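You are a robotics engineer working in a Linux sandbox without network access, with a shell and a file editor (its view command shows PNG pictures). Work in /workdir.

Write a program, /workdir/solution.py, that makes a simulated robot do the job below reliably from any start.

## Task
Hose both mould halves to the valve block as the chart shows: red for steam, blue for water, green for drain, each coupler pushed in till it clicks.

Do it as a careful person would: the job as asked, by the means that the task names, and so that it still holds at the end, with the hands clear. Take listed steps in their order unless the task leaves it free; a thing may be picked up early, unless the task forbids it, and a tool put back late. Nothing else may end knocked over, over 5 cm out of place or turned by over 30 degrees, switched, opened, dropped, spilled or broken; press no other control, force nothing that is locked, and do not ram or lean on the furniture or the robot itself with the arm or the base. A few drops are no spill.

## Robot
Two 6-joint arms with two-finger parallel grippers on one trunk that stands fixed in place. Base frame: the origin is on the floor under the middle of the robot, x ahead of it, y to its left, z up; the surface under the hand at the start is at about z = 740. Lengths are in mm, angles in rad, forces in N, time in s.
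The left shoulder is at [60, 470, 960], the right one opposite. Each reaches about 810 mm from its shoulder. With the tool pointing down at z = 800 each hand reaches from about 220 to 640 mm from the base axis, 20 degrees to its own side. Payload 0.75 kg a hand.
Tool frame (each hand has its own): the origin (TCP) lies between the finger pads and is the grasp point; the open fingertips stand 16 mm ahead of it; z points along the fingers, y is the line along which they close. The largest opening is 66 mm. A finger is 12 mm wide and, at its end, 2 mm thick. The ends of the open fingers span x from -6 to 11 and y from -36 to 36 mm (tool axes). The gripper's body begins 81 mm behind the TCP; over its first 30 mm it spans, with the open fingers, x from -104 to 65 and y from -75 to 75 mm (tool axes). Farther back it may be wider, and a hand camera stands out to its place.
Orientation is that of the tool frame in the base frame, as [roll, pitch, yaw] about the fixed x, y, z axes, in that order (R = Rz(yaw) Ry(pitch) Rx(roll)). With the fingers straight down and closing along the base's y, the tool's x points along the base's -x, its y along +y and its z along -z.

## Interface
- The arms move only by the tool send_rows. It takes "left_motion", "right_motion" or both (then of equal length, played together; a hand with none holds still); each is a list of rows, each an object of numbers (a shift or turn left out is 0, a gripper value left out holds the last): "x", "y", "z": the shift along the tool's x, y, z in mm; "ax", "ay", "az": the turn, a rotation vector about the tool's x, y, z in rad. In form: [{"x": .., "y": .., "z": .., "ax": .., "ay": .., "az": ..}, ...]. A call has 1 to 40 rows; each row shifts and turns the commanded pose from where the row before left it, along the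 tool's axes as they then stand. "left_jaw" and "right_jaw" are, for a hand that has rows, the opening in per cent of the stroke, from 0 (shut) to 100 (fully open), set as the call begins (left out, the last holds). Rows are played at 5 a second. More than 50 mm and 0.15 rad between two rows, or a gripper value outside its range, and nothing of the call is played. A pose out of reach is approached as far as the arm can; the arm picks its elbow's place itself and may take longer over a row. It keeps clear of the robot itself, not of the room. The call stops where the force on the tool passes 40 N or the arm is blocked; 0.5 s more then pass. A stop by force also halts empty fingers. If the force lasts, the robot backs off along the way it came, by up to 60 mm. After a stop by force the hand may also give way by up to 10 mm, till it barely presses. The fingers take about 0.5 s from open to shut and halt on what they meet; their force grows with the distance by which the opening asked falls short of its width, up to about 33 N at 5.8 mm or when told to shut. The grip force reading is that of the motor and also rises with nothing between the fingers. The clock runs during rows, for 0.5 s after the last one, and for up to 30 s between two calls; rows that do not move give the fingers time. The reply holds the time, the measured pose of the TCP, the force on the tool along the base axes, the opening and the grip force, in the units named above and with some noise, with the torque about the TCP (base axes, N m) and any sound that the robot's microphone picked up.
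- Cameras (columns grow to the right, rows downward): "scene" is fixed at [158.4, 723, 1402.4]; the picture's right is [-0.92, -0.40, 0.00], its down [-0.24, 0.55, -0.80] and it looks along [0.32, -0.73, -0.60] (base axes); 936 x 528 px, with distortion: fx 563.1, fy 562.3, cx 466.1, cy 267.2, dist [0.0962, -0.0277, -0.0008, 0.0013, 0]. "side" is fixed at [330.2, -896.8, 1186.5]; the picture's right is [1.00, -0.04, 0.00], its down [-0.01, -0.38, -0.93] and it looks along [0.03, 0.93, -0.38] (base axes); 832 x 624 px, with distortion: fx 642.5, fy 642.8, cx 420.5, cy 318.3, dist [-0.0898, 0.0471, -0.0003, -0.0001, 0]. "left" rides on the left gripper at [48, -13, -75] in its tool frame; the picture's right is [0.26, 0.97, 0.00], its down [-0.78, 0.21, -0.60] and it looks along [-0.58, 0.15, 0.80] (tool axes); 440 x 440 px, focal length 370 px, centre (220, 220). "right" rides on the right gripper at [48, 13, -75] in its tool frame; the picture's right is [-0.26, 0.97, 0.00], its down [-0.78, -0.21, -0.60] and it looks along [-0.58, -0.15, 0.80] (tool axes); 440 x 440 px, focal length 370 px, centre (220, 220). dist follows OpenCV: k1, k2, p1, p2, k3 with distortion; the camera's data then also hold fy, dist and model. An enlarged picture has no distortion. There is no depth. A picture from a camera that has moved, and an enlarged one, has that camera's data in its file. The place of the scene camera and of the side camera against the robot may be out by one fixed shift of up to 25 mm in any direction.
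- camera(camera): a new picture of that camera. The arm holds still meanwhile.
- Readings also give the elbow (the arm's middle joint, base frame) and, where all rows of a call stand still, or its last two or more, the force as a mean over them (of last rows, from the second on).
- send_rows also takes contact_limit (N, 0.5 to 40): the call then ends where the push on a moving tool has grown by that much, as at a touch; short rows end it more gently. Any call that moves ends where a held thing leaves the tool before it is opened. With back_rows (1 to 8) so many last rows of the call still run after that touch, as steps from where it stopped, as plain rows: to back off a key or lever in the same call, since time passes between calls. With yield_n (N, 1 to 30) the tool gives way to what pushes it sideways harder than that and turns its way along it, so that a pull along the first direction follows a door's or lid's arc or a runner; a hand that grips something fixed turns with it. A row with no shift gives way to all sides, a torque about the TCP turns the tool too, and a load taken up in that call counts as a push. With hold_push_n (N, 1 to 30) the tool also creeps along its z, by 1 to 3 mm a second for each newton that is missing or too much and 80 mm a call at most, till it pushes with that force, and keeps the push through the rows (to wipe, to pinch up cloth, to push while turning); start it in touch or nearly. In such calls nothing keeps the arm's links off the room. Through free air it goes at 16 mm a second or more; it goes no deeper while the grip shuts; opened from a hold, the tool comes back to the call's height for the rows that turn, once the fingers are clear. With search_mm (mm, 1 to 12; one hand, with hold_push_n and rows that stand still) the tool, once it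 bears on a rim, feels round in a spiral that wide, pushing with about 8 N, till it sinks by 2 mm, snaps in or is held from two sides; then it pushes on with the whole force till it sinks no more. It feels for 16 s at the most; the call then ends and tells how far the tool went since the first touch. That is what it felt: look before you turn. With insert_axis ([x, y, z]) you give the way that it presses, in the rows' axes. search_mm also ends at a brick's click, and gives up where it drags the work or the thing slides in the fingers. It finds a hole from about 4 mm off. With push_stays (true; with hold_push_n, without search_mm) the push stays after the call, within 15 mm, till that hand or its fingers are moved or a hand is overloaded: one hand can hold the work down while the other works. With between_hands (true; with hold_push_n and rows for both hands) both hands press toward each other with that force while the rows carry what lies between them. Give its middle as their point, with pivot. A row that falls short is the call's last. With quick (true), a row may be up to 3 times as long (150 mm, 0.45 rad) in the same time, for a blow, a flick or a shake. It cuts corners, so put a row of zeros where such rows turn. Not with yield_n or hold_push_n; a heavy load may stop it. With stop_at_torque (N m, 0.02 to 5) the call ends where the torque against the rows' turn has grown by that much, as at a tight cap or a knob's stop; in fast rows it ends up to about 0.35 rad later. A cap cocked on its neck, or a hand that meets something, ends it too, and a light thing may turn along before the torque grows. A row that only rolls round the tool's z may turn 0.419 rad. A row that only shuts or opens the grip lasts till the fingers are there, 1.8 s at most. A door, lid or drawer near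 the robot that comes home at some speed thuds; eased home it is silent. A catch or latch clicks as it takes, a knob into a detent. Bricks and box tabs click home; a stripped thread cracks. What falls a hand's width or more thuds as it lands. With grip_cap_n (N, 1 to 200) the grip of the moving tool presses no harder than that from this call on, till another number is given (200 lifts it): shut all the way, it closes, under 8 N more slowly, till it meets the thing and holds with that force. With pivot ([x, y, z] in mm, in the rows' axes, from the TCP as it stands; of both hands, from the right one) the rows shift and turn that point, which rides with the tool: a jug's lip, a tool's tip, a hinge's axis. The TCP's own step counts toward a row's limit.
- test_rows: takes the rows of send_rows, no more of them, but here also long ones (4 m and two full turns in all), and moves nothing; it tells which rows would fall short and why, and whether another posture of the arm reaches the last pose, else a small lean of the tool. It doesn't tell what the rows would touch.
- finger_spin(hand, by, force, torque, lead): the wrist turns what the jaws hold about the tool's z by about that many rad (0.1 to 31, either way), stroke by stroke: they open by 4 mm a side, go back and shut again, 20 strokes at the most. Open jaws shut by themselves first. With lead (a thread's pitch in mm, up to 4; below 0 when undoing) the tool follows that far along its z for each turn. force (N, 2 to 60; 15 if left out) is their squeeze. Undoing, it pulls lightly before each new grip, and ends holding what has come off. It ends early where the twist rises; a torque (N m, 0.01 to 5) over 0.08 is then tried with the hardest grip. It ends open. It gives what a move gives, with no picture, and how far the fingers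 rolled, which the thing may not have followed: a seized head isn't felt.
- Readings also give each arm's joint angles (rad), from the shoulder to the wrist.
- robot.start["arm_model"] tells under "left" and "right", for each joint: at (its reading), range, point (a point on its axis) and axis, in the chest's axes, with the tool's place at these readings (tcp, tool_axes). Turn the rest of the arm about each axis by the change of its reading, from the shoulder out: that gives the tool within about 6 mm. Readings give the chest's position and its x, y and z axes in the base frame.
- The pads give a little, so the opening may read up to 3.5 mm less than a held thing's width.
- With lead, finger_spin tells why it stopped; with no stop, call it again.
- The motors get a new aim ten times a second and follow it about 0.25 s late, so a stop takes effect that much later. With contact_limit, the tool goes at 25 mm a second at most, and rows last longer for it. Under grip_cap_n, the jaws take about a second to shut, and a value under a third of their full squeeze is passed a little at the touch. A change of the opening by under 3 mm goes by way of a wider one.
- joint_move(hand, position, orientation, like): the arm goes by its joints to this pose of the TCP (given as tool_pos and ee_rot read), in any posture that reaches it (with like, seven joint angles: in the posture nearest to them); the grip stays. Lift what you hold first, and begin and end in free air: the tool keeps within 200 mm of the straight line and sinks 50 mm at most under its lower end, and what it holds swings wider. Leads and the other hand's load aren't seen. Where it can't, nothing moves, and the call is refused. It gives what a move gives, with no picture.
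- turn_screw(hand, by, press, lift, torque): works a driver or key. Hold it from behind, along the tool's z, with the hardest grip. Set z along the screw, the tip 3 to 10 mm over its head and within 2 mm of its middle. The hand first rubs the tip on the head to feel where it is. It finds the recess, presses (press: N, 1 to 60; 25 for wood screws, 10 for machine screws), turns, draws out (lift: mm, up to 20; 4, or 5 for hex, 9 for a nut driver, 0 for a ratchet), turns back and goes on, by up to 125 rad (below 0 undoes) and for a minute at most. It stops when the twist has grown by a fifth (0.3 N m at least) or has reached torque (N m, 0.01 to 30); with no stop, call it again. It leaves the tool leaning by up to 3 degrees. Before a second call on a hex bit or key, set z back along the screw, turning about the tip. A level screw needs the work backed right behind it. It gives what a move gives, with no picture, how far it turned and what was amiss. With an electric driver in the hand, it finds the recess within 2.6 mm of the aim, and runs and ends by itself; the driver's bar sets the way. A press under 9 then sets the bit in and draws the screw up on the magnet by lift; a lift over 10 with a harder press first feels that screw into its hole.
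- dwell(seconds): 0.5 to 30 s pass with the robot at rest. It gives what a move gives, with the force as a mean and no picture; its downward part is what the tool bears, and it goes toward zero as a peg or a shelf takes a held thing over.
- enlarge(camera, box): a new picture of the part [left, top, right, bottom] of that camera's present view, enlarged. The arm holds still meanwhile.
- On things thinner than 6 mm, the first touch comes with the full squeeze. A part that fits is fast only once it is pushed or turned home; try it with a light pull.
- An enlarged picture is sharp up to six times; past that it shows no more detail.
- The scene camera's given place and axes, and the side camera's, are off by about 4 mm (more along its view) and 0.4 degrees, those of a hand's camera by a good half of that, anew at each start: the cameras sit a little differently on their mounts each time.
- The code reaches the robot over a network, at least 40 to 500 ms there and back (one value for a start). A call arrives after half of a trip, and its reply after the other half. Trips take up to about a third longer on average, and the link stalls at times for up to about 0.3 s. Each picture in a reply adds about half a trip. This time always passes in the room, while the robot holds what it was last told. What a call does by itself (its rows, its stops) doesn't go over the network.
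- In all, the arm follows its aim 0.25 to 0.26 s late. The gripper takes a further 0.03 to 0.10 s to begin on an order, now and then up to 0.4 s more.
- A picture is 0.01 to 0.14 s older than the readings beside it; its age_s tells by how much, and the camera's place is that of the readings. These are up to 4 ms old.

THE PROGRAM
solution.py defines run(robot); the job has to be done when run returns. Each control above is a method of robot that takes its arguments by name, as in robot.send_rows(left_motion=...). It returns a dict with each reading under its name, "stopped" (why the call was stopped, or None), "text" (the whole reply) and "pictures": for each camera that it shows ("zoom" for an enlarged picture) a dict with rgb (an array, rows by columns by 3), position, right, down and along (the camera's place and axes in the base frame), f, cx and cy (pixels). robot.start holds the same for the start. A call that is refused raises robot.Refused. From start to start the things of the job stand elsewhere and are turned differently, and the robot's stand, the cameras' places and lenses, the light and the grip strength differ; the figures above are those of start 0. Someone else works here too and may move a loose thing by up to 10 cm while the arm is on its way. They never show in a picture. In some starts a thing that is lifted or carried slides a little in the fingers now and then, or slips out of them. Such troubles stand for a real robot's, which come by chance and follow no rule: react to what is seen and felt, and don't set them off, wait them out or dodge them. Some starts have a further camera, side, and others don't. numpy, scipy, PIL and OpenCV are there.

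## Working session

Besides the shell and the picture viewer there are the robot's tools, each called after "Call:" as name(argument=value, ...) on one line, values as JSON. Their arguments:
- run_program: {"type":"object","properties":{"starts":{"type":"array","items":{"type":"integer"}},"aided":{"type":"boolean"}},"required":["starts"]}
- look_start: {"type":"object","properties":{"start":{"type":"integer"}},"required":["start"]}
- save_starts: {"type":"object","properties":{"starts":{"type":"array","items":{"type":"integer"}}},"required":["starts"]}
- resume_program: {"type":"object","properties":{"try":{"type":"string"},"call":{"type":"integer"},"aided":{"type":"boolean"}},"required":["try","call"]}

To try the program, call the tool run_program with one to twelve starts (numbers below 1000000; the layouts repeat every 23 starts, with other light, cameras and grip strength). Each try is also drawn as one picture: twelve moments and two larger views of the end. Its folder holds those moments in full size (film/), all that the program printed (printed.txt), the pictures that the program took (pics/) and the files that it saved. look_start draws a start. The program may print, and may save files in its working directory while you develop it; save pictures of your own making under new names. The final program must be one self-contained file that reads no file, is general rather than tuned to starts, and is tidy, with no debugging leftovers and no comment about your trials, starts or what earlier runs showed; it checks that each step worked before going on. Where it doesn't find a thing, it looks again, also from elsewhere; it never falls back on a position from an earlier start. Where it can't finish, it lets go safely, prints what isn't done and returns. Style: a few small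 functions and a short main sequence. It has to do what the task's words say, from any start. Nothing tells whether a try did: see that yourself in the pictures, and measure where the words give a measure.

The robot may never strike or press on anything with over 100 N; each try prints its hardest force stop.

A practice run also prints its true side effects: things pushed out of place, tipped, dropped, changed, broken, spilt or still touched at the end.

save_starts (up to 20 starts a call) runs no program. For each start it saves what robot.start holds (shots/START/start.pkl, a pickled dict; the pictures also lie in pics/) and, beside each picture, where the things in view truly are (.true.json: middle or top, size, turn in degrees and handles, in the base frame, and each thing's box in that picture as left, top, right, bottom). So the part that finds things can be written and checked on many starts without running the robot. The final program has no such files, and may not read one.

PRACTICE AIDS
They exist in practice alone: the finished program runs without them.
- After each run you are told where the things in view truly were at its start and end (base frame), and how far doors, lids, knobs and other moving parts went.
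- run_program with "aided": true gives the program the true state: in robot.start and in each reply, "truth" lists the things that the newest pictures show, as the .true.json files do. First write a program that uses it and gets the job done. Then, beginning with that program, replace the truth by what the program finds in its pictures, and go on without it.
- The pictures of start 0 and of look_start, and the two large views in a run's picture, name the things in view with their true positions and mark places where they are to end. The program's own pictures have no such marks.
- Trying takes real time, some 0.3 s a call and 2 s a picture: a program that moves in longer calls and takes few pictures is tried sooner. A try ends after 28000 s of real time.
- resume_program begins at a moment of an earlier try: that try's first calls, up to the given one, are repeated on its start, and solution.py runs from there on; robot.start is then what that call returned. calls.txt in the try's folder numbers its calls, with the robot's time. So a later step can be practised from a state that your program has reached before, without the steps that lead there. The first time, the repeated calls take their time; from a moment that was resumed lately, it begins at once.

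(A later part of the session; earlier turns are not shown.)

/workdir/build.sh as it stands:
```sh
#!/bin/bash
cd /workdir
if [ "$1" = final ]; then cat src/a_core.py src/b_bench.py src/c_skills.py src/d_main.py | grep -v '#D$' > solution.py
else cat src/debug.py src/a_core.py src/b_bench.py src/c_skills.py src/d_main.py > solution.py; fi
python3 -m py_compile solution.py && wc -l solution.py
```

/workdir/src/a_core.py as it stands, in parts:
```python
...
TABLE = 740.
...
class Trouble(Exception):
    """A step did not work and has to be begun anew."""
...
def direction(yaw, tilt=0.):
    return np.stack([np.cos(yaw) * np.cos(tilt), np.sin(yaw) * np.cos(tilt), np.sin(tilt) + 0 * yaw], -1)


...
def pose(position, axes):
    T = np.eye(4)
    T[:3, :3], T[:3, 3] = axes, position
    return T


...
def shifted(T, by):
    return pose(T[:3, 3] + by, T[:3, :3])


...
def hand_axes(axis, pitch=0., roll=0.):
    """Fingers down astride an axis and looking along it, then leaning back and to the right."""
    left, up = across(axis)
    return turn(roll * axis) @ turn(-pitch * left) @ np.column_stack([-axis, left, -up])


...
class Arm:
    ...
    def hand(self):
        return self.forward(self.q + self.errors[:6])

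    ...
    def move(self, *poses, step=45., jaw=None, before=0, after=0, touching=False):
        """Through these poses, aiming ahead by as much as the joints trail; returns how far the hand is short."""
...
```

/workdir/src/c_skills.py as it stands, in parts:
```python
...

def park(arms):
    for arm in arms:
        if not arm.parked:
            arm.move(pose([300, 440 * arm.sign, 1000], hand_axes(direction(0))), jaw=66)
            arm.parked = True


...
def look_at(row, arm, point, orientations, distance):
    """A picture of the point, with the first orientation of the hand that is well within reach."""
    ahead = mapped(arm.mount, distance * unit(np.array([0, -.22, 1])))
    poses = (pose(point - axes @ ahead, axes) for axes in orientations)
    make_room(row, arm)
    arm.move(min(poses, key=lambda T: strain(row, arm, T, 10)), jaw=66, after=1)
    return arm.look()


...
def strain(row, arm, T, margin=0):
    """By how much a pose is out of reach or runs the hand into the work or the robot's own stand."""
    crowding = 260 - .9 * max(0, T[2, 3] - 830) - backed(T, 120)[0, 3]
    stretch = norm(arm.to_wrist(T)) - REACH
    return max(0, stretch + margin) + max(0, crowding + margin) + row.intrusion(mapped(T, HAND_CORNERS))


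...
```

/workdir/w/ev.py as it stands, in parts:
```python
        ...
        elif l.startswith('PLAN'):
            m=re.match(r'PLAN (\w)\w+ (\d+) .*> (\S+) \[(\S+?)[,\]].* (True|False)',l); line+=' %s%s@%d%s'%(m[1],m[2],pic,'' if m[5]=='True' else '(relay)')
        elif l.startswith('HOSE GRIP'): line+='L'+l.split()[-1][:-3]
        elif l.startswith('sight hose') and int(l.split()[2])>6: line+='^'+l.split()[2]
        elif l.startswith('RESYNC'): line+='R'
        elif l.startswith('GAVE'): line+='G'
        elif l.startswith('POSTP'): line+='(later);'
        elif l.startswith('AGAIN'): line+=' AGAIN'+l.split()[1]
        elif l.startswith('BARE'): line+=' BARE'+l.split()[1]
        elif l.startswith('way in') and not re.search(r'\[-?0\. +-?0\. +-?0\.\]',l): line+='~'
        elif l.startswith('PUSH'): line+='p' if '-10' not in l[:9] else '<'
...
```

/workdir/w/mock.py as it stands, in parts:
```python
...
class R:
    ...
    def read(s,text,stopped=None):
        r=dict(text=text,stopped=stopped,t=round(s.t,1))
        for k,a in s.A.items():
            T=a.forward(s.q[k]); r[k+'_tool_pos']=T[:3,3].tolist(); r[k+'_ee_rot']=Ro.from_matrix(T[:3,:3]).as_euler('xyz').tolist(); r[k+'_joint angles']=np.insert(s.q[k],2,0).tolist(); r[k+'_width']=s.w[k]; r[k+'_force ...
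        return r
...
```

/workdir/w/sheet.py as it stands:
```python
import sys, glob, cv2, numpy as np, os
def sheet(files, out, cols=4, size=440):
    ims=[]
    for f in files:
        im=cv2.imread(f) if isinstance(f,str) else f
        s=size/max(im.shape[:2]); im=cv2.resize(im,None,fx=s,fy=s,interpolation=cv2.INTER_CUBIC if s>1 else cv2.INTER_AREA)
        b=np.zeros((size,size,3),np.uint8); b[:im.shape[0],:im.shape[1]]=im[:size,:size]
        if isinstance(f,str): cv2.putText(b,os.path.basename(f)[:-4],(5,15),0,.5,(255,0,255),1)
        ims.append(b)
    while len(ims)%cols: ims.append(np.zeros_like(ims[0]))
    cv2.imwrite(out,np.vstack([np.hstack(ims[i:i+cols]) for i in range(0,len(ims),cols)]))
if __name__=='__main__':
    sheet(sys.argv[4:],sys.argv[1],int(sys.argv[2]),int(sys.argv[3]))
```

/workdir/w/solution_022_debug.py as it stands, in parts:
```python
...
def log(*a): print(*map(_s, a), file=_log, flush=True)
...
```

```bash
cd /workdir && ./build.sh; d=runs/025_start173; python3 w/sheet.py w/s.jpg 3 520 $d/x_0.jpg $d/x_0b.jpg $d/x_1.jpg $d/x_1b.jpg $d/x_2.jpg $d/x_4b.jpg; grep -E " t |RESET" $d/log.txt | cut -c1-200 | head -12
```

```text
1463 solution.py
RESET [  3.  -8. -22.   4.  10.   1.]
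l t 775.60 at [482.3  58.9 832.8] lag [ 21 -18  -2   6  10  -3] F [-9.9 12.1 -1.1] w 30.30
l t 778.50 at [470.4  68.9 834.4] lag [  52 -129    4   28   42   -1] F [ 0.1  0.9 -1.7] w 29.60 stopped in row 5 (left hand): the force on the tool passed its limit at 40 N (the readings are from aft
l t 781.00 at [476.   49.9 839. ] lag [  8 -24   0   6  -4  -1] F [-2.7  5.5 -8.8] w 29.60
l t 784.10 at [485.8  27.4 844.3] lag [ -6 -12  -2  -3   4   4] F [  6.4 -11.9  -4.8] w 29.60
l t 787.20 at [455.   30.3 904.8] lag [ -6  -6 -10   8  13 -11] F [ 5.9 -9.8 -3.6] w 29.60
l t 788.90 at [423.9  31.4 956.9] lag [ -8   1 -14   7   9 -10] F [ 3.7 -6.7 -1.6] w 29.60
l t 792.40 at [491.4  30.2 853.1] lag [-10  20 -17 -11   9  11] F [-5.1  9.   2.9] w 29.60
l t 796.70 at [409.6  96.  844.7] lag [-12   9  -3  -1   1   4] F [-3.4  1.9  1.2] w 29.60
l t 799.70 at [388.7  86.9 890.8] lag [ -3 -18   4  -4  -1  10] F [ 13.3 -10.3  -1.2] w 29.60
l t 801.40 at [372.4  79.4 941.3] lag [ -3 -18   8  -2  -6   9] F [ 8.9 -8.1 -1.1] w 29.60
l t 805.00 at [411.8  96.8 842.3] lag [-12   0  28  -4 -17   2] F [ 1.5 -0.9  3.1] w 29.60
```

View /workdir/w/s.jpg

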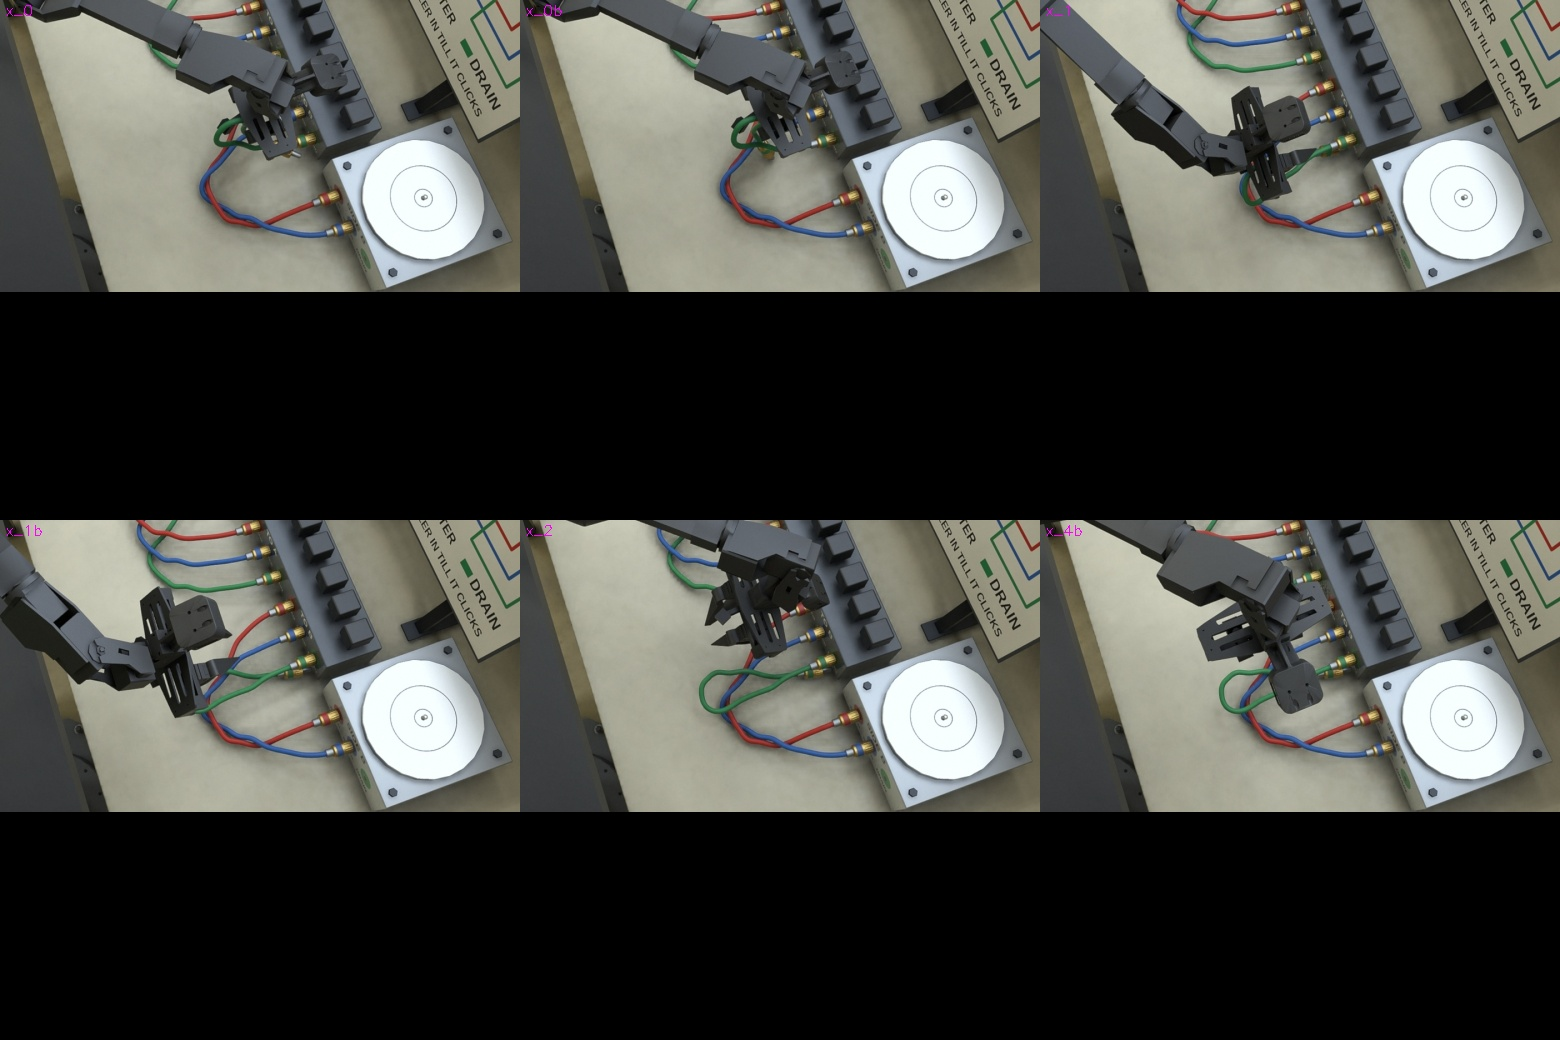

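```bash
cd /workdir && python3 - <<'EOF'
def sub(f, old, new):
    s = open(f).read(); assert s.count(old) == 1, (f, old, s.count(old)); open(f, 'w').write(s.replace(old, new))
A, B, C, D = 'src/a_core.py', 'src/b_bench.py', 'src/c_skills.py', 'src/d_main.py'
sub(C, '''def park(arms):
    for arm in arms:
        if not arm.parked:
            arm.move(pose([300, 440 * arm.sign, 1000], hand_axes(direction(0))), jaw=66)
''', '''def travel(arm, T, after=0):
    """Move the open hand through free air; a hose that hangs on it and holds it back is tipped off."""
    for yaw in (0, 1.2, -1.2):
        with suppress(Trouble):
            return arm.move(T, jaw=66, after=after)
        x, y, z = arm.hand[:3, 3]
        tipped = pose([x - 20, y, max(z, TABLE + 110)], hand_axes(direction(yaw), .9))
        log('TIP OFF')  #D
        with suppress(Trouble):
            arm.move(tipped, step=20, jaw=30, after=2, touching=True)
            arm.move(shifted(tipped, [-40, 0, 110]), step=20, touching=True)
    raise Trouble('the hand is held back')


def park(arms):
    for arm in arms:
        if not arm.parked:
            travel(arm, pose([300, 440 * arm.sign, 1000], hand_axes(direction(0))))
''')
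sub(C, "    arm.move(min(poses, key=lambda T: strain(row, arm, T, 10)), jaw=66, after=1)\n", "    travel(arm, min(poses, key=lambda T: strain(row, arm, T, 10)), after=1)\n")
sub('w/ev.py', "        elif l.startswith('GAVE'): line+='G'\n", "        elif l.startswith('GAVE'): line+='G'\n        elif l.startswith('RESET'): line+='J'\n        elif l.startswith('ASIDE'): line+='a'\n        elif l.startswith('TIP OFF'): line+='TIP'\n")
sub('w/ev.py', "line+='L'+l.split()[-1][:-3]", "line+='L'+l.split()[2][0]+l.split()[-1][:-3]")
sub('w/ev.py', "line+=' %s%s@%d%s'%(m[1],m[2],pic,'' if m[5]=='True' else '(relay)')", "line+=' %s%s@%d%s%s'%(m[1],m[2],pic,'' if m[5]=='True' else '(relay)','' if m[3]=='0.35' else '/'+m[3][-2:])")
EOF
awk 'length>120 && !/#D$/ {print FILENAME": "FNR}' src/[a-d]_*.py; ./build.sh; (timeout 550 python3 w/mock.py 1 | tail -3) & (timeout 550 python3 w/mock.py 2 .5 | tail -5); wait
```

```text
1477 solution.py

ports [0, 1, 2, 3, 4, 5, 6, 7, 8, 9, 10, 11] colours ok True robot t 524 real 27
red hose A: a move was stopped.
red hose A: a move was stopped.
red hose A: the fingers closed on 0 mm, which is no coupler.

ports [0, 1, 2, 3, 4, 5, 6, 7, 8, 9, 10, 11] colours ok True robot t 1211 real 60
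```

Call:
run_program(starts=[173,179,168,214,196,202,213,198,204,206,207,209])

```text
start 173: the program ran to its end; ended at 843 s after 560 calls; force stops 1, the hardest at 40 N; side effects: none; picture: runs/026_start173/film.png
truly, at the start (base frame, mm): green hose middle [387.0, 450.0, 745.0]; green coupler middle [469.0, 539.0, 749.0], turned -60.0 degrees; green coupler middle [505.0, 476.0, 749.0], turned -60.0 degrees; red hose middle [288.0, 322.0, 745.0]; red coupler middle [394.0, 378.0, 749.0], turned -80.0 degrees; red coupler middle [407.0, 307.0, 749.0], turned -80.0 degrees; blue hose middle [377.0, 130.0, 745.0]; blue coupler middle [415.0, 249.0, 749.0], turned -36.0 degrees; blue coupler middle [491.0, 182.0, 750.0], turned -48.0 degrees; green hose middle [436.0, 192.0, 764.0]; green coupler middle [519.0, 130.0, 750.0], turned 65.0 degrees; green coupler middle [506.0, 102.0, 751.0], turned 23.0 degrees; blue hose middle [279.0, -67.0, 745.0]; blue coupler middle [391.0, -22.0, 749.0], turned -86.0 degrees; blue coupler middle [397.0, -94.0, 749.0], turned -85.0 degrees; red hose middle [305.0, -262.0, 745.0]
truly, at the end (base frame, mm): green hose middle [449.0, 249.0, 764.0]; green coupler middle [556.0, 340.0, 780.0], turned -89.0 degrees; green coupler middle [556.0, 157.0, 780.0], turned -91.0 degrees; red hose middle [449.0, 344.0, 772.0]; red coupler middle [556.0, 440.0, 780.0], turned -89.0 degrees; red coupler middle [556.0, 249.0, 780.0], turned -91.0 degrees; blue hose middle [449.0, 296.0, 769.0]; blue coupler middle [556.0, 390.0, 780.0], turned -89.0 degrees; blue coupler middle [556.0, 203.0, 780.0], turned -91.0 degrees; green hose middle [449.0, -83.0, 774.0]; green coupler middle [556.0, -179.0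, 780.0], turned 89.0 degrees; green coupler middle [556.0, 12.0, 780.0], turned 92.0 degrees; blue hose middle [449.0, -35.0, 768.0]; blue coupler middle [556.0, 57.0, 780.0], turned -88.0 degrees; blue coupler middle [556.0, -129.0, 780.0], turned -91.0 degrees; red hose middle [448.0, 13.0, 764.0]

start 179: the program ran to its end; ended at 759 s after 635 calls; force stops 0; side effects: none; picture: runs/026_start179/film.png
truly, at the start (base frame, mm): green hose middle [345.0, 485.0, 747.0]; green coupler middle [457.0, 514.0, 749.0], turned -91.0 degrees; green coupler middle [458.0, 482.0, 750.0], turned -74.0 degrees; red hose middle [385.0, 431.0, 749.0]; red coupler middle [498.0, 398.0, 749.0], turned -121.0 degrees; red coupler middle [479.0, 366.0, 750.0], turned -108.0 degrees; blue hose middle [354.0, 247.0, 745.0]; blue coupler middle [470.0, 214.0, 749.0], turned -123.0 degrees; blue coupler middle [431.0, 153.0, 749.0], turned -123.0 degrees; green hose middle [388.0, 137.0, 748.0]; green coupler middle [503.0, 153.0, 749.0], turned -96.0 degrees; green coupler middle [496.0, 81.0, 750.0], turned -95.0 degrees; blue hose middle [390.0, 15.0, 745.0]; blue coupler middle [501.0, -31.0, 749.0], turned -130.0 degrees; blue coupler middle [455.0, -86.0, 749.0], turned -130.0 degrees; red hose middle [301.0, -251.0, 745.0]
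truly, at the end (base frame, mm): green hose middle [450.0, 247.0, 763.0]; green coupler middle [556.0, 339.0, 780.0], turned -88.0 degrees; green coupler middle [556.0, 157.0, 780.0], turned -92.0 degrees; red hose middle [449.0, 345.0, 774.0]; red coupler middle [556.0, 249.0, 780.0], turned 89.0 degrees; red coupler middle [556.0, 440.0, 780.0], turned 90.0 degrees; blue hose middle [450.0, 294.0, 765.0]; blue coupler middle [556.0, 389.0, 780.0], turned -89.0 degrees; blue coupler middle [556.0, 203.0, 780.0], turned -92.0 degrees; green hose middle [449.0, -79.0, 775.0]; green coupler middle [556.0, 11.0, 780.0], turned -88.0 degrees; green coupler middle [556.0, -179.0, 780.0], turned -91.0 degrees; blue hose middle [449.0, -36.0, 768.0]; blue coupler middle [556.0, 57.0, 780.0], turned -88.0 degrees; blue coupler middle [556.0, -129.0, 780.0], turned -91.0 degrees; red hose middle [450.0, 0.0, 767.0]
red hose B: something is in the way of the fingers.
red hose B: something is in the way of the fingers.
red hose B: the hose is caught.
red hose B: the hose is caught.

start 168: the program ran to its end; ended at 778 s after 565 calls; force stops 0; side effects: none; picture: runs/026_start168/film.png
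truly, at the start (base frame, mm): green hose middle [305.0, 534.0, 745.0]; green coupler middle [423.0, 559.0, 749.0], turned -95.0 degrees; green coupler middle [416.0, 487.0, 749.0], turned -95.0 degrees; red hose middle [362.0, 371.0, 745.0]; red coupler middle [458.0, 452.0, 749.0], turned -67.0 degrees; red coupler middle [482.0, 364.0, 749.0], turned -74.0 degrees; blue hose middle [423.0, 95.0, 764.0]; blue coupler middle [414.0, 203.0, 751.0], turned -159.0 degrees; blue coupler middle [447.0, 202.0, 751.0], turned 158.0 degrees; green hose middle [388.0, 220.0, 757.0]; green coupler middle [464.0, 146.0, 751.0], turned 62.0 degrees; green coupler middle [448.0, 124.0, 753.0], turned 14.0 degrees; blue hose middle [261.0, -38.0, 745.0]; blue coupler middle [382.0, -40.0, 749.0], turned -108.0 degrees; blue coupler middle [359.0, -109.0, 749.0], turned -108.0 degrees; red hose middle [285.0, -229.0, 745.0]
truly, at the end (base frame, mm): green hose middle [399.0, 248.0, 763.0]; green coupler middle [506.0, 339.0, 780.0], turned -89.0 degrees; green coupler middle [506.0, 157.0, 780.0], turned -91.0 degrees; red hose middle [400.0, 343.0, 767.0]; red coupler middle [506.0, 440.0, 780.0], turned -89.0 degrees; red coupler middle [506.0, 248.0, 780.0], turned -91.0 degrees; blue hose middle [400.0, 294.0, 766.0]; blue coupler middle [506.0, 389.0, 780.0], turned -89.0 degrees; blue coupler middle [506.0, 203.0, 780.0], turned -92.0 degrees; green hose middle [399.0, -84.0, 775.0]; green coupler middle [506.0, -179.0, 780.0], turned 88.0 degrees; green coupler middle [506.0, 11.0, 780.0], turned 92.0 degrees; blue hose middle [412.0, -36.0, 799.0]; blue coupler middle [506.0, 57.0, 780.0], turned -88.0 degrees; blue coupler middle [506.0, -129.0, 780.0], turned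 -92.0 degrees; red hose middle [399.0, 12.0, 765.0]
green hose B: the hose is caught.

start 214: the program ran to its end; ended at 1117 s after 674 calls; force stops 0; side effects: none; picture: runs/026_start214/film.png
truly, at the start (base frame, mm): green hose middle [305.0, 534.0, 745.0]; green coupler middle [423.0, 559.0, 749.0], turned -95.0 degrees; green coupler middle [416.0, 487.0, 749.0], turned -95.0 degrees; red hose middle [362.0, 371.0, 745.0]; red coupler middle [458.0, 452.0, 749.0], turned -67.0 degrees; red coupler middle [482.0, 364.0, 749.0], turned -74.0 degrees; blue hose middle [423.0, 95.0, 764.0]; blue coupler middle [414.0, 203.0, 751.0], turned -159.0 degrees; blue coupler middle [447.0, 202.0, 751.0], turned 158.0 degrees; green hose middle [388.0, 220.0, 757.0]; green coupler middle [464.0, 146.0, 751.0], turned 62.0 degrees; green coupler middle [448.0, 124.0, 753.0], turned 14.0 degrees; blue hose middle [261.0, -38.0, 745.0]; blue coupler middle [382.0, -40.0, 749.0], turned -108.0 degrees; blue coupler middle [359.0, -109.0, 749.0], turned -108.0 degrees; red hose middle [285.0, -229.0, 745.0]
truly, at the end (base frame, mm): green hose middle [399.0, 249.0, 766.0]; green coupler middle [506.0, 340.0, 780.0], turned -89.0 degrees; green coupler middle [506.0, 157.0, 780.0], turned -92.0 degrees; red hose middle [399.0, 345.0, 775.0]; red coupler middle [506.0, 249.0, 780.0], turned 88.0 degrees; red coupler middle [506.0, 439.0, 780.0], turned 92.0 degrees; blue hose middle [399.0, 294.0, 769.0]; blue coupler middle [506.0, 390.0, 780.0], turned -89.0 degrees; blue coupler middle [506.0, 203.0, 780.0], turned -92.0 degrees; green hose middle [399.0, -83.0, 777.0]; green coupler middle [506.0, -179.0, 780.0], turned 88.0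 degrees; green coupler middle [506.0, 11.0, 780.0], turned 92.0 degrees; blue hose middle [401.0, -25.0, 769.0]; blue coupler middle [506.0, 57.0, 780.0], turned -88.0 degrees; blue coupler middle [506.0, -129.0, 780.0], turned -93.0 degrees; red hose middle [401.0, -4.0, 766.0]
blue hose B: something is in the way of the fingers.
green hose A: the coupler has slid in the fingers.
green hose A: the coupler has slid in the fingers.

start 196: the program ran to its end; ended at 610 s after 521 calls; force stops 0; side effects: none; picture: runs/026_start196/film.png
truly, at the start (base frame, mm): green hose middle [387.0, 450.0, 745.0]; green coupler middle [469.0, 539.0, 749.0], turned -60.0 degrees; green coupler middle [505.0, 476.0, 749.0], turned -60.0 degrees; red hose middle [288.0, 322.0, 745.0]; red coupler middle [394.0, 378.0, 749.0], turned -80.0 degrees; red coupler middle [407.0, 307.0, 749.0], turned -80.0 degrees; blue hose middle [377.0, 130.0, 745.0]; blue coupler middle [415.0, 249.0, 749.0], turned -36.0 degrees; blue coupler middle [491.0, 182.0, 750.0], turned -48.0 degrees; green hose middle [436.0, 192.0, 764.0]; green coupler middle [519.0, 130.0, 750.0], turned 65.0 degrees; green coupler middle [506.0, 102.0, 751.0], turned 23.0 degrees; blue hose middle [279.0, -67.0, 745.0]; blue coupler middle [391.0, -22.0, 749.0], turned -86.0 degrees; blue coupler middle [397.0, -94.0, 749.0], turned -85.0 degrees; red hose middle [305.0, -262.0, 745.0]
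truly, at the end (base frame, mm): green hose middle [449.0, 247.0, 766.0]; green coupler middle [556.0, 340.0, 780.0], turned -89.0 degrees; green coupler middle [556.0, 157.0, 780.0], turned -92.0 degrees; red hose middle [449.0, 342.0, 768.0]; red coupler middle [556.0, 440.0, 780.0], turned -89.0 degrees; red coupler middle [556.0, 249.0, 780.0], turned -91.0 degrees; blue hose middle [449.0, 293.0, 766.0]; blue coupler middle [556.0, 389.0, 780.0], turned -89.0 degrees; blue coupler middle [556.0, 203.0, 780.0], turned -92.0 degrees; green hose middle [449.0, -83.0, 774.0]; green coupler middle [556.0, -179.0, 780.0], turned 89.0 degrees; green coupler middle [556.0, 12.0, 780.0], turned 91.0 degrees; blue hose middle [449.0, -35.0, 768.0]; blue coupler middle [556.0, 57.0, 780.0], turned -88.0 degrees; blue coupler middle [556.0, -129.0, 780.0], turned -91.0 degrees; red hose middle [449.0, 12.0, 765.0]

start 202: the program ran to its end; ended at 1505 s after 900 calls; force stops 0; side effects: none; picture: runs/026_start202/film.png
truly, at the start (base frame, mm): green hose middle [345.0, 485.0, 747.0]; green coupler middle [457.0, 514.0, 749.0], turned -91.0 degrees; green coupler middle [458.0, 482.0, 750.0], turned -74.0 degrees; red hose middle [385.0, 431.0, 749.0]; red coupler middle [498.0, 398.0, 749.0], turned -121.0 degrees; red coupler middle [479.0, 366.0, 750.0], turned -108.0 degrees; blue hose middle [354.0, 247.0, 745.0]; blue coupler middle [470.0, 214.0, 749.0], turned -123.0 degrees; blue coupler middle [431.0, 153.0, 749.0], turned -123.0 degrees; green hose middle [388.0, 137.0, 748.0]; green coupler middle [503.0, 153.0, 749.0], turned -96.0 degrees; green coupler middle [496.0, 81.0, 750.0], turned -95.0 degrees; blue hose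 middle [390.0, 15.0, 745.0]; blue coupler middle [501.0, -31.0, 749.0], turned -130.0 degrees; blue coupler middle [455.0, -86.0, 749.0], turned -130.0 degrees; red hose middle [301.0, -251.0, 745.0]
truly, at the end (base frame, mm): green hose middle [449.0, 247.0, 768.0]; green coupler middle [556.0, 339.0, 780.0], turned -89.0 degrees; green coupler middle [556.0, 157.0, 780.0], turned -92.0 degrees; red hose middle [449.0, 344.0, 774.0]; red coupler middle [556.0, 249.0, 780.0], turned 89.0 degrees; red coupler middle [556.0, 439.0, 780.0], turned 92.0 degrees; blue hose middle [449.0, 295.0, 769.0]; blue coupler middle [556.0, 390.0, 780.0], turned -89.0 degrees; blue coupler middle [556.0, 203.0, 780.0], turned -92.0 degrees; green hose middle [449.0, -80.0, 772.0]; green coupler middle [556.0, 11.0, 780.0], turned -87.0 degrees; green coupler middle [556.0, -179.0, 780.0], turned -91.0 degrees; blue hose middle [451.0, -47.0, 775.0]; blue coupler middle [556.0, 58.0, 780.0], turned -89.0 degrees; blue coupler middle [556.0, -129.0, 780.0], turned -92.0 degrees; red hose middle [451.0, -2.0, 769.0]
red hose B: something is in the way of the fingers.
red hose B: something is in the way of the fingers.
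blue hose B: the coupler is not where it was.
blue hose B: the coupler is not where it was.
blue hose B: no free coupler is to be seen.
blue hose B: no free coupler is to be seen.
blue hose B: no free coupler is to be seen.
blue hose B: no free coupler is to be seen.
blue hose B: no free coupler is to be seen.
blue hose B: no free coupler is to be seen.
blue hose B: the coupler has slid in the fingers.

start 213: the program ran to its end; ended at 734 s after 491 calls; force stops 0; side effects: none; picture: runs/026_start213/film.png
truly, at the start (base frame, mm): green hose middle [352.0, 516.0, 745.0]; green coupler middle [467.0, 480.0, 749.0], turned -125.0 degrees; green coupler middle [425.0, 421.0, 749.0], turned -125.0 degrees; red hose middle [322.0, 394.0, 753.0]; red coupler middle [428.0, 375.0, 751.0], turned 92.0 degrees; red coupler middle [425.0, 345.0, 750.0], turned 52.0 degrees; blue hose middle [331.0, 247.0, 745.0]; blue coupler middle [447.0, 223.0, 749.0], turned -119.0 degrees; blue coupler middle [415.0, 160.0, 749.0], turned -120.0 degrees; green hose middle [315.0, 34.0, 745.0]; green coupler middle [432.0, 64.0, 749.0], turned -92.0 degrees; green coupler middle [428.0, -8.0, 749.0], turned -92.0 degrees; blue hose middle [259.0, -114.0, 745.0]; blue coupler middle [379.0, -104.0, 749.0], turned -103.0 degrees; blue coupler middle [363.0, -174.0, 749.0], turned -103.0 degrees; red hose middle [432.0, -360.0, 745.0]
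truly, at the end (base frame, mm): green hose middle [399.0, 197.0, 766.0]; green coupler middle [506.0, 290.0, 780.0], turned -89.0 degrees; green coupler middle [506.0, 107.0, 780.0], turned -92.0 degrees; red hose middle [399.0, 295.0, 777.0]; red coupler middle [506.0, 199.0, 780.0], turned 88.0 degrees; red coupler middle [506.0, 389.0, 780.0], turned 92.0 degrees; blue hose middle [399.0, 245.0, 768.0]; blue coupler middle [506.0, 340.0, 780.0], turned -89.0 degrees; blue coupler middle [506.0, 153.0, 780.0], turned -92.0 degrees; green hose middle [399.0, -134.0, 769.0]; green coupler middle [506.0, -38.0, 780.0], turned -89.0 degrees; green coupler middle [506.0, -229.0, 780.0], turned -91.0 degrees; blue hose middle [399.0, -86.0, 768.0]; blue coupler middle [506.0, 7.0, 780.0], turned -88.0 degrees; blue coupler middle [506.0, -179.0, 780.0], turned -91.0 degrees; red hose middle [398.0, -38.0, 767.0]

start 198: the program ran to its end; ended at 728 s after 485 calls; force stops 0; side effects: none; picture: runs/026_start198/film.png
truly, at the start (base frame, mm): green hose middle [353.0, 416.0, 745.0]; green coupler middle [441.0, 499.0, 749.0], turned -64.0 degrees; green coupler middle [473.0, 435.0, 749.0], turned -65.0 degrees; red hose middle [303.0, 301.0, 754.0]; red coupler middle [414.0, 294.0, 750.0], turned 100.0 degrees; red coupler middle [407.0, 268.0, 750.0], turned 59.0 degrees; blue hose middle [355.0, 214.0, 745.0]; blue coupler middle [472.0, 181.0, 749.0], turned -121.0 degrees; blue coupler middle [432.0, 124.0, 749.0], turned -121.0 degrees; green hose middle [313.0, -16.0, 745.0]; green coupler middle [418.0, 42.0, 749.0], turned -79.0 degrees; green coupler middle [433.0, -28.0, 749.0], turned -78.0 degrees; blue hose middle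 [398.0, -129.0, 745.0]; blue coupler middle [517.0, -118.0, 749.0], turned -102.0 degrees; blue coupler middle [502.0, -189.0, 749.0], turned -102.0 degrees; red hose middle [266.0, -163.0, 747.0]
truly, at the end (base frame, mm): green hose middle [449.0, 197.0, 764.0]; green coupler middle [556.0, 289.0, 780.0], turned -89.0 degrees; green coupler middle [556.0, 107.0, 780.0], turned -92.0 degrees; red hose middle [450.0, 293.0, 767.0]; red coupler middle [556.0, 390.0, 780.0], turned -89.0 degrees; red coupler middle [556.0, 199.0, 780.0], turned -92.0 degrees; blue hose middle [449.0, 244.0, 766.0]; blue coupler middle [556.0, 340.0, 780.0], turned -89.0 degrees; blue coupler middle [556.0, 153.0, 780.0], turned -92.0 degrees; green hose middle [449.0, -134.0, 769.0]; green coupler middle [556.0, -39.0, 780.0], turned -89.0 degrees; green coupler middle [556.0, -230.0, 780.0], turned -91.0 degrees; blue hose middle [449.0, -86.0, 769.0]; blue coupler middle [556.0, 7.0, 780.0], turned -88.0 degrees; blue coupler middle [556.0, -179.0, 780.0], turned -91.0 degrees; red hose middle [448.0, -38.0, 769.0]

start 204: the program ran to its end; ended at 733 s after 497 calls; force stops 0; side effects: none; picture: runs/026_start204/film.png
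truly, at the start (base frame, mm): green hose middle [404.0, 301.0, 745.0]; green coupler middle [481.0, 394.0, 750.0], turned -57.0 degrees; green coupler middle [520.0, 330.0, 749.0], turned -58.0 degrees; red hose middle [350.0, 331.0, 752.0]; red coupler middle [472.0, 339.0, 751.0], turned -106.0 degrees; red coupler middle [447.0, 253.0, 751.0], turned -112.0 degrees; blue hose middle [399.0, 123.0, 745.0]; blue coupler middle [519.0, 148.0, 749.0], turned -94.0 degrees; blue coupler middle [506.0, 76.0, 749.0], turned -93.0 degrees; green hose middle [321.0, 53.0, 745.0]; green coupler middle [438.0, 21.0, 749.0], turned -122.0 degrees; green coupler middle [398.0, -39.0, 749.0], turned -123.0 degrees; blue hose middle [358.0, -235.0, 745.0]; blue coupler middle [431.0, -140.0, 749.0], turned -55.0 degrees; blue coupler middle [473.0, -199.0, 749.0], turned -55.0 degrees; red hose middle [369.0, -432.0, 745.0]
truly, at the end (base frame, mm): green hose middle [449.0, 148.0, 764.0]; green coupler middle [556.0, 239.0, 780.0], turned -89.0 degrees; green coupler middle [556.0, 57.0, 780.0], turned -92.0 degrees; red hose middle [449.0, 244.0, 770.0]; red coupler middle [556.0, 340.0, 780.0], turned -90.0 degrees; red coupler middle [556.0, 148.0, 780.0], turned -91.0 degrees; blue hose middle [449.0, 194.0, 768.0]; blue coupler middle [556.0, 289.0, 780.0], turned -88.0 degrees; blue coupler middle [556.0, 102.0, 780.0], turned -91.0 degrees; green hose middle [449.0, -185.0, 769.0]; green coupler middle [556.0, -89.0, 780.0], turned -88.0 degrees; green coupler middle [556.0, -280.0, 780.0], turned -91.0 degrees; blue hose middle [449.0, -136.0, 768.0]; blue coupler middle [556.0, -43.0, 780.0], turned -88.0 degrees; blue coupler middle [556.0, -229.0, 780.0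], turned -91.0 degrees; red hose middle [449.0, -88.0, 768.0]

start 206: the program ran to its end; ended at 703 s after 556 calls; force stops 0; side effects: none; picture: runs/026_start206/film.png
truly, at the start (base frame, mm): green hose middle [346.0, 344.0, 745.0]; green coupler middle [445.0, 414.0, 749.0], turned -72.0 degrees; green coupler middle [467.0, 345.0, 749.0], turned -72.0 degrees; red hose middle [295.0, 185.0, 745.0]; red coupler middle [414.0, 198.0, 749.0], turned -101.0 degrees; red coupler middle [400.0, 127.0, 749.0], turned -101.0 degrees; blue hose middle [275.0, 1.0, 745.0]; blue coupler middle [375.0, 68.0, 749.0], turned -73.0 degrees; blue coupler middle [395.0, -1.0, 749.0], turned -73.0 degrees; green hose middle [329.0, -99.0, 745.0]; green coupler middle [444.0, -64.0, 749.0], turned -90.0 degrees; green coupler middle [444.0, -136.0, 749.0], turned -90.0 degrees; blue hose middle [291.0, -252.0, 745.0]; blue coupler middle [407.0, -217.0, 749.0], turned -90.0 degrees; blue coupler middle [406.0, -289.0, 749.0], turned -90.0 degrees; red hose middle [355.0, -424.0, 745.0]
truly, at the end (base frame, mm): green hose middle [398.0, 100.0, 766.0]; green coupler middle [506.0, 189.0, 780.0], turned -88.0 degrees; green coupler middle [506.0, 7.0, 780.0], turned -92.0 degrees; red hose middle [399.0, 193.0, 770.0]; red coupler middle [506.0, 290.0, 780.0], turned -89.0 degrees; red coupler middle [506.0, 99.0, 780.0], turned -91.0 degrees; blue hose middle [399.0, 143.0, 768.0]; blue coupler middle [506.0, 240.0, 780.0], turned -89.0 degrees; blue coupler middle [506.0, 53.0, 780.0], turned -92.0 degrees; green hose middle [399.0, -234.0, 769.0]; green coupler middle [506.0, -138.0, 780.0], turned -89.0 degrees; green coupler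 middle [507.0, -329.0, 780.0], turned -91.0 degrees; blue hose middle [399.0, -185.0, 767.0]; blue coupler middle [506.0, -92.0, 780.0], turned -88.0 degrees; blue coupler middle [506.0, -279.0, 780.0], turned -91.0 degrees; red hose middle [399.0, -138.0, 766.0]
blue hose A: the fingers did not close on the hose.
blue hose A: the fingers did not close on the hose.
blue hose A: the fingers did not close on the hose.
blue hose A: the hose is caught.

start 207: the program ran to its end; ended at 647 s after 492 calls; force stops 0; side effects: none; picture: runs/026_start207/film.png
truly, at the start (base frame, mm): green hose middle [367.0, 251.0, 752.0]; green coupler middle [428.0, 351.0, 749.0], turned -47.0 degrees; green coupler middle [466.0, 316.0, 750.0], turned -40.0 degrees; red hose middle [320.0, 234.0, 749.0]; red coupler middle [438.0, 214.0, 750.0], turned -117.0 degrees; red coupler middle [409.0, 156.0, 749.0], turned -112.0 degrees; blue hose middle [317.0, -11.0, 745.0]; blue coupler middle [416.0, 57.0, 749.0], turned -73.0 degrees; blue coupler middle [437.0, -11.0, 749.0], turned -73.0 degrees; green hose middle [342.0, -106.0, 745.0]; green coupler middle [457.0, -70.0, 749.0], turned -90.0 degrees; green coupler middle [457.0, -142.0, 749.0], turned -90.0 degrees; blue hose middle [273.0, -248.0, 745.0]; blue coupler middle [369.0, -176.0, 749.0], turned -70.0 degrees; blue coupler middle [393.0, -244.0, 749.0], turned -70.0 degrees; red hose middle [362.0, -413.0, 745.0]
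truly, at the end (base frame, mm): green hose middle [398.0, 96.0, 768.0]; green coupler middle [506.0, 189.0, 780.0], turned -88.0 degrees; green coupler middle [506.0, 7.0, 780.0], turned -92.0 degrees; red hose middle [399.0, 195.0, 776.0]; red coupler middle [506.0, 99.0, 780.0], turned 89.0 degrees; red coupler middle [506.0, 290.0, 780.0], turned 91.0 degrees; blue hose middle [399.0, 145.0, 769.0]; blue coupler middle [506.0, 239.0, 780.0], turned -88.0 degrees; blue coupler middle [506.0, 53.0, 780.0], turned -91.0 degrees; green hose middle [399.0, -235.0, 770.0]; green coupler middle [506.0, -138.0, 780.0], turned -89.0 degrees; green coupler middle [506.0, -330.0, 780.0], turned -90.0 degrees; blue hose middle [399.0, -186.0, 767.0]; blue coupler middle [506.0, -93.0, 780.0], turned -89.0 degrees; blue coupler middle [506.0, -279.0, 780.0], turned -91.0 degrees; red hose middle [399.0, -140.0, 763.0]
blue hose B: something is in the way of the fingers.

start 209: the program ran to its end; ended at 588 s after 525 calls; force stops 0; side effects: none; picture: runs/026_start209/film.png
truly, at the start (base frame, mm): green hose middle [295.0, 344.0, 749.0]; green coupler middle [407.0, 381.0, 749.0], turned -89.0 degrees; green coupler middle [412.0, 319.0, 749.0], turned -85.0 degrees; red hose middle [275.0, 275.0, 748.0]; red coupler middle [387.0, 245.0, 750.0], turned -123.0 degrees; red coupler middle [361.0, 187.0, 749.0], turned -120.0 degrees; blue hose middle [267.0, 20.0, 748.0]; blue coupler middle [362.0, 95.0, 749.0], turned -68.0 degrees; blue coupler middle [382.0, 40.0, 750.0], turned -62.0 degrees; green hose middle [345.0, -23.0, 745.0]; green coupler middle [465.0, -12.0, 749.0], turned -102.0 degrees; green coupler middle [451.0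, -83.0, 749.0], turned -102.0 degrees; blue hose middle [262.0, -197.0, 745.0]; blue coupler middle [381.0, -182.0, 749.0], turned -100.0 degrees; blue coupler middle [369.0, -253.0, 749.0], turned -100.0 degrees; red hose middle [332.0, -349.0, 745.0]
truly, at the end (base frame, mm): green hose middle [399.0, 97.0, 765.0]; green coupler middle [506.0, 189.0, 780.0], turned -88.0 degrees; green coupler middle [506.0, 7.0, 780.0], turned -92.0 degrees; red hose middle [399.0, 195.0, 776.0]; red coupler middle [506.0, 99.0, 780.0], turned 88.0 degrees; red coupler middle [506.0, 290.0, 780.0], turned 91.0 degrees; blue hose middle [399.0, 146.0, 769.0]; blue coupler middle [506.0, 239.0, 780.0], turned -88.0 degrees; blue coupler middle [506.0, 53.0, 780.0], turned -91.0 degrees; green hose middle [399.0, -235.0, 770.0]; green coupler middle [506.0, -139.0, 780.0], turned -89.0 degrees; green coupler middle [506.0, -330.0, 780.0], turned -91.0 degrees; blue hose middle [399.0, -186.0, 767.0]; blue coupler middle [506.0, -92.0, 780.0], turned -89.0 degrees; blue coupler middle [506.0, -280.0, 780.0], turned -91.0 degrees; red hose middle [399.0, -139.0, 764.0]
```

```bash
cd /workdir && cp -r src w/src_026; python3 w/ev.py runs/026_* | cut -c1-1000; for d in runs/026_*; do echo $d $(grep CHECK $d/log.txt | tail -12 | awk '{printf "%s ", $3}'); done
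```

```text
026_start168  r6@1(relay)_ l6@6~pp!p ok; r9@11ppp!p ok; r10@18Lr217 r7@26~pp!p ok; r10@33~ppp!p ok; l8@38Ll196 r11@46Lr196^8 r11@56~pp!p ok; r8@63~_ X(hose is caught); r8@67pp!p ok; l5@72/25ppp!p ok; l2@77ppp!p ok; l4@83Ll189 l4@91/25pp!p ok; l1@96ppp!p ok; l3@101Ll196 l3@109/25pp!p ok; l0@114ppp!p ok;
026_start173  r6@1(relay)_ l6@6pp!p ok; r9@11ppp!pFR ok; r10@18Lr210 r7@26/55~ppp!p ok; r10@32pp!p ok; l8@37Ll196^24 r11@45Lr189^12 r8@53pp!p ok; r11@58pp!p ok; l5@63pp!p ok; l2@68ppp!p ok; l1@75Ll189 l4@83/25pp!p ok; l1@88pp!p ok; l0@93/25Ll203 l3@101Ll196 l3@109/25pp!p ok; l0@114ppp!p ok;
026_start179  r6@1(relay)_ l6@6pp!p ok; r9@11a X(something is i); r9@14a X(something is i); r9@17Lr84 X(hose is caught); r9@24Lr98 X(hose is caught); r9@32/55Lr84^8ORJ r9@40~pp!p ok; l7@46/45Lr196 r7@54/55pp!p ok; r10@60~pp!p ok; l8@67Lr196 r8@75ppp!p ok; r11@80pp!p ok; l5@85/25~pp!p ok; l2@90pp!p ok; l1@95Ll196 l4@103/25pp!p ok; l1@110ppp!p ok; l0@117Ll182^10 l3@125/25pp!p ok; l0@130ppp!p ok;
026_start196  r6@1(relay)_ l6@6pp!p ok; r9@11ppp!p ok; r10@16Lr210 r7@24/55~pp!p ok; r10@30pp!p ok; l8@35Ll196^18 r11@43Lr182^16 r8@51ppp!p ok; r11@57pp!p ok; l5@62pp!p ok; l2@67pp!p ok; l1@72Ll189 l4@80/25pp!p ok; l1@85ppp!p ok; l0@90/25Ll203 l3@98/25~pp!p ok; l0@103pppp!p ok;
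026_start198  r6@1/45~pp!p ok; r9@6pp!p ok; r10@12Lr189 r7@20pp!p ok; r10@26pp!p ok; r11@32Lr196 r8@40~pp!p ok; r11@46pp!p ok; l5@51pp!p ok; l2@56pp!p ok; l1@61Ll189 l4@69/25ppp!p ok; l1@75pp!p ok; l3@80Ll217 l3@88pp!p ok; l0@93ppp!p ok;
026_start202  r6@1(relay)_ l6@6pp!p ok; r9@11a X(something is i); r9@14a X(something is i); r9@17Lr84ORJ r9@26~pp!p ok; r10@32Lr196 r7@40/55pp!p ok; r10@46 X(is not where i); r10@48 X(is not where i); r10@50Lr98ORJ X(no free is to ); X(no free is to ); X(no free is to ); X(no free is to ); X(no free is to ); X(no free is to ); l8@155Lr189 r8@163pp!p ok; r11@169pp!p ok; l5@174/25pp!p ok; l2@179pp!p ok; l1@184Ll196 l4@192/25pp!p ok; l1@199ppp!p ok; l0@206Ll182^14 l3@214/25ppp!p ok; l0@220ppppp!p ok; r10@228/55~_ X(has slid in fi); r10@232/45Lr98ORJ r10@239~pp!p ok; AGAIN7 l7@247/45pp
026_start204  r6@1ppp!p ok; r9@7ppp!p ok; r10@14Lr196 r7@22pp!p ok; r10@28pp!p ok; r11@33Lr203 r8@41~pp!p ok; r11@46pp!p ok; l5@51ppp!p ok; l2@56ppp!p ok; l1@61Ll189 l4@69~ppp!p ok; l1@74ppp!p ok; l3@80Ll91(later); l0@83/25Ll161^20 l3@91pp!p ok; l0@97pp!p ok;
026_start206  r6@1pp!p ok; r9@8 r9@9pp!p ok; r10@15Lr196 r7@23~pp!p ok; r10@29pp!p ok; r11@34Lr189 r8@42pp!p ok; r11@47ppp!p ok; l5@52pp!p ok; l2@59pp!p ok; l1@64Ll231 X(fingers did no); l1@70Ll231 X(fingers did no); l1@76Ll231 X(fingers did no); l1@82~_ X(hose is caught); l1@87Ll189 l4@95~pp!p ok; l1@100pp!p ok; l0@105Ll203 l3@113~pp!p ok; l0@118pp!p ok;
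026_start207  r6@1/25ppp!p ok; r9@8pp!p ok; r10@14/25Lr210 r7@22~pp!p ok; r10@27 X(something is i); r10@30pp!p ok; r11@35Lr189 r8@43pp!p ok; r11@48ppp!p ok; l5@53pp!p ok; l2@59pp!p ok; l1@64Ll196 l4@72pp!p ok; l1@77pp!p ok; l0@82Ll196 l3@90pp!p ok; l0@95pp!p ok;
026_start209  r6@1pp!p ok; r9@7pp!p ok; r10@13Lr224 r7@21/25~pp!p ok; r10@28pp!p ok; r11@33Lr217 r8@41Lr189 r8@49pp!p ok; r11@54ppp!p ok; l5@59pp!p ok; l2@65pp!p ok; l4@72Ll196 l4@79ppp!p ok; l1@84pp!p ok; l0@91Ll189 l3@99pp!p ok; l0@106ppp!p ok;
026_start213  r6@1pp!p ok; r9@8pp!p ok; r7@13Lr217 r7@21~pp!p ok; r10@27pp!p ok; r11@33Lr196 r8@41pp!p ok; r11@47pp!p ok; l5@52pp!p ok; l2@57pp!p ok; l1@62Ll189 l4@70/25pp!p ok; l1@76 l1@77pp!p ok; l3@84Ll189 l3@92/25ppp!p ok; l0@97ppp!p ok;
026_start214  r6@1(relay)_ l6@6~pp!p ok; r9@11ppp!p ok; r10@18Lr217 r7@26~pp!p ok; r10@33~ X(something is i); r10@38~ppp!p ok; l8@50/45Ll196 r11@57Lr189^32 r11@67pp!p ok; r8@72~ppp!p ok; l5@77/15pp!p ok; l2@82pppp<N_ X(has slid in fi); l2@89~a_ X(has slid in fi); l2@94Ll56 l2@101pp!p ok; l1@106Ll196 l4@114/25pp!p ok; l1@119pp!p ok; l3@124Ll154(later); l3@127Ll154^14 l3@135~pp!p ok; l0@140pppp!p ok;
runs/026_start168 -0.13 0.24 0.44 -0.01 0.35 0.38 0.41 1.22 0.60 0.75 0.22 0.28
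runs/026_start173 0.18 0.18 0.36 0.23 0.46 0.83 0.46 0.61 0.79 1.46 0.12 0.15
runs/026_start179 0.28 0.94 0.60 0.37 0.20 0.51 1.43 0.76 1.00 0.97 0.27 0.09
runs/026_start196 0.26 1.01 0.51 0.06 0.21 0.38 -0.22 0.37 0.23 0.41 0.42 0.55
runs/026_start198 0.13 0.21 0.70 0.31 0.29 0.29 0.25 0.09 0.01 0.42 0.22 0.25
runs/026_start202 0.36 0.36 0.53 0.31 0.40 0.48 1.07 -0.07 0.96 0.96 0.33 0.43
runs/026_start204 0.18 0.55 0.62 0.19 0.12 0.46 0.59 0.63 0.37 0.68 0.55 0.23
runs/026_start206 0.70 0.58 0.95 0.05 0.36 0.82 0.20 0.51 0.38 0.42 0.37 0.20
runs/026_start207 0.31 0.36 0.59 0.16 0.28 0.37 0.06 0.13 0.16 0.55 -0.06 0.02
runs/026_start209 0.34 0.51 0.27 0.24 0.30 0.25 0.34 0.19 0.10 0.95 -0.01 0.06
runs/026_start213 0.28 0.15 0.15 0.31 0.42 0.73 0.60 0.61 0.44 0.92 0.29 0.19
runs/026_start214 -0.28 -0.08 0.19 0.23 0.27 0.90 0.40 0.40 0.32 1.22 0.29 0.40
```

```bash
cd /workdir && d=runs/026_start179; n=$(grep -n "PIC 13 " $d/log.txt | cut -d: -f1); sed -n "$((n-1)),$((n+22))p" $d/log.txt | cut -c1-150; d=runs/026_start202; python3 w/sheet.py w/s.jpg 5 380 $d/k01[1-6]* $d/k04[6-9]* $d/k05[0-9]*
```

```text
close <R [413.1 -74.5 750.5] [0.41, -0.91, -0.09] q0.79> <R [412.7 -74.1 751.5] [0.41, -0.91, -0.1] q0.81>
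PIC 13 close
r t 93.00 at [413.4 -72.2 772. ] lag [-7 12  4 -8  0 -4] F [-0.9  1.8  2.3] w 25.70
   off [1.  1.1 1.5] [-0.2 -0.3  0.6]
r t 94.20 at [414.3 -71.2 765.2] lag [-11  21  13   0  -3   7] F [ 4.6  7.8 11.7] w 25.70
   off [0.6 4.9 7.3] [ 0.8 -0.5 -0.1]
r t 95.20 at [415.8 -70.8 765.3] lag [-11  27  17 -10  -6  -4] F [-4.4 -2.6 14.3] w 20.50
   off [ 1.7  6.2 11.3] [ 1.  -0.7  0.1]
r t 96.20 at [415.9 -70.6 764.7] lag [-13  33  17  -9 -10  -1] F [-2.4  1.6 18. ] w 29.40
   off [ 1.4  7.3 14.6] [ 1.1 -0.8  0.4]
ASIDE [-11.83  -5.39   0.  ] 7.62
r t 97.60 at [413.6 -74.9 767.1] lag [-4 -1 -4 -1 16 -3] F [ 7.5 11.7 -1.2] w 25.70
   off [ 0.9 -0.6  0.9] [ 0.4  0.  -0.2]
r t 98.50 at [406.8 -80.4 767. ] lag [ 12 -13  19  -7  -3   9] F [ 8.  10.3 -0.5] w 25.70
   off [ 5.8 -0.8  0.8] [ 0.3 -0.3 -0.6]
r t 100.00 at [407.1 -79.7 765.6] lag [ 5 20 16  0 -6  5] F [ 1.   0.9 11.2] w 25.40
   off [5.3 1.9 7.7] [ 0.5 -0.9 -0.4]
r t 101.00 at [407.9 -79.6 765.3] lag [ 4 26 17 13 -9 -7] F [-3.  -5.  12.8] w 21.40
   off [ 5.7  2.9 11.3] [ 0.6 -1.1 -0.1]
r t 102.00 at [407.2 -79.3 764.9] lag [  3  31  21   7 -19  -3] F [ 0.1 -0.6 18.9] w 29.70
   off [ 4.6  4.1 14.8] [ 0.7 -0.9 -0.1]
r t 102.80 at [404.6 -80.8 765.3] lag [ 7 12 10  6  6 -3] F [ 0.4 -0.7  6.5] w 31.00
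   off [ 3.4 -0.6  1.9] [ 0.1 -0.2 -0.2]
TROUBLE something is in the way of the fingers
```

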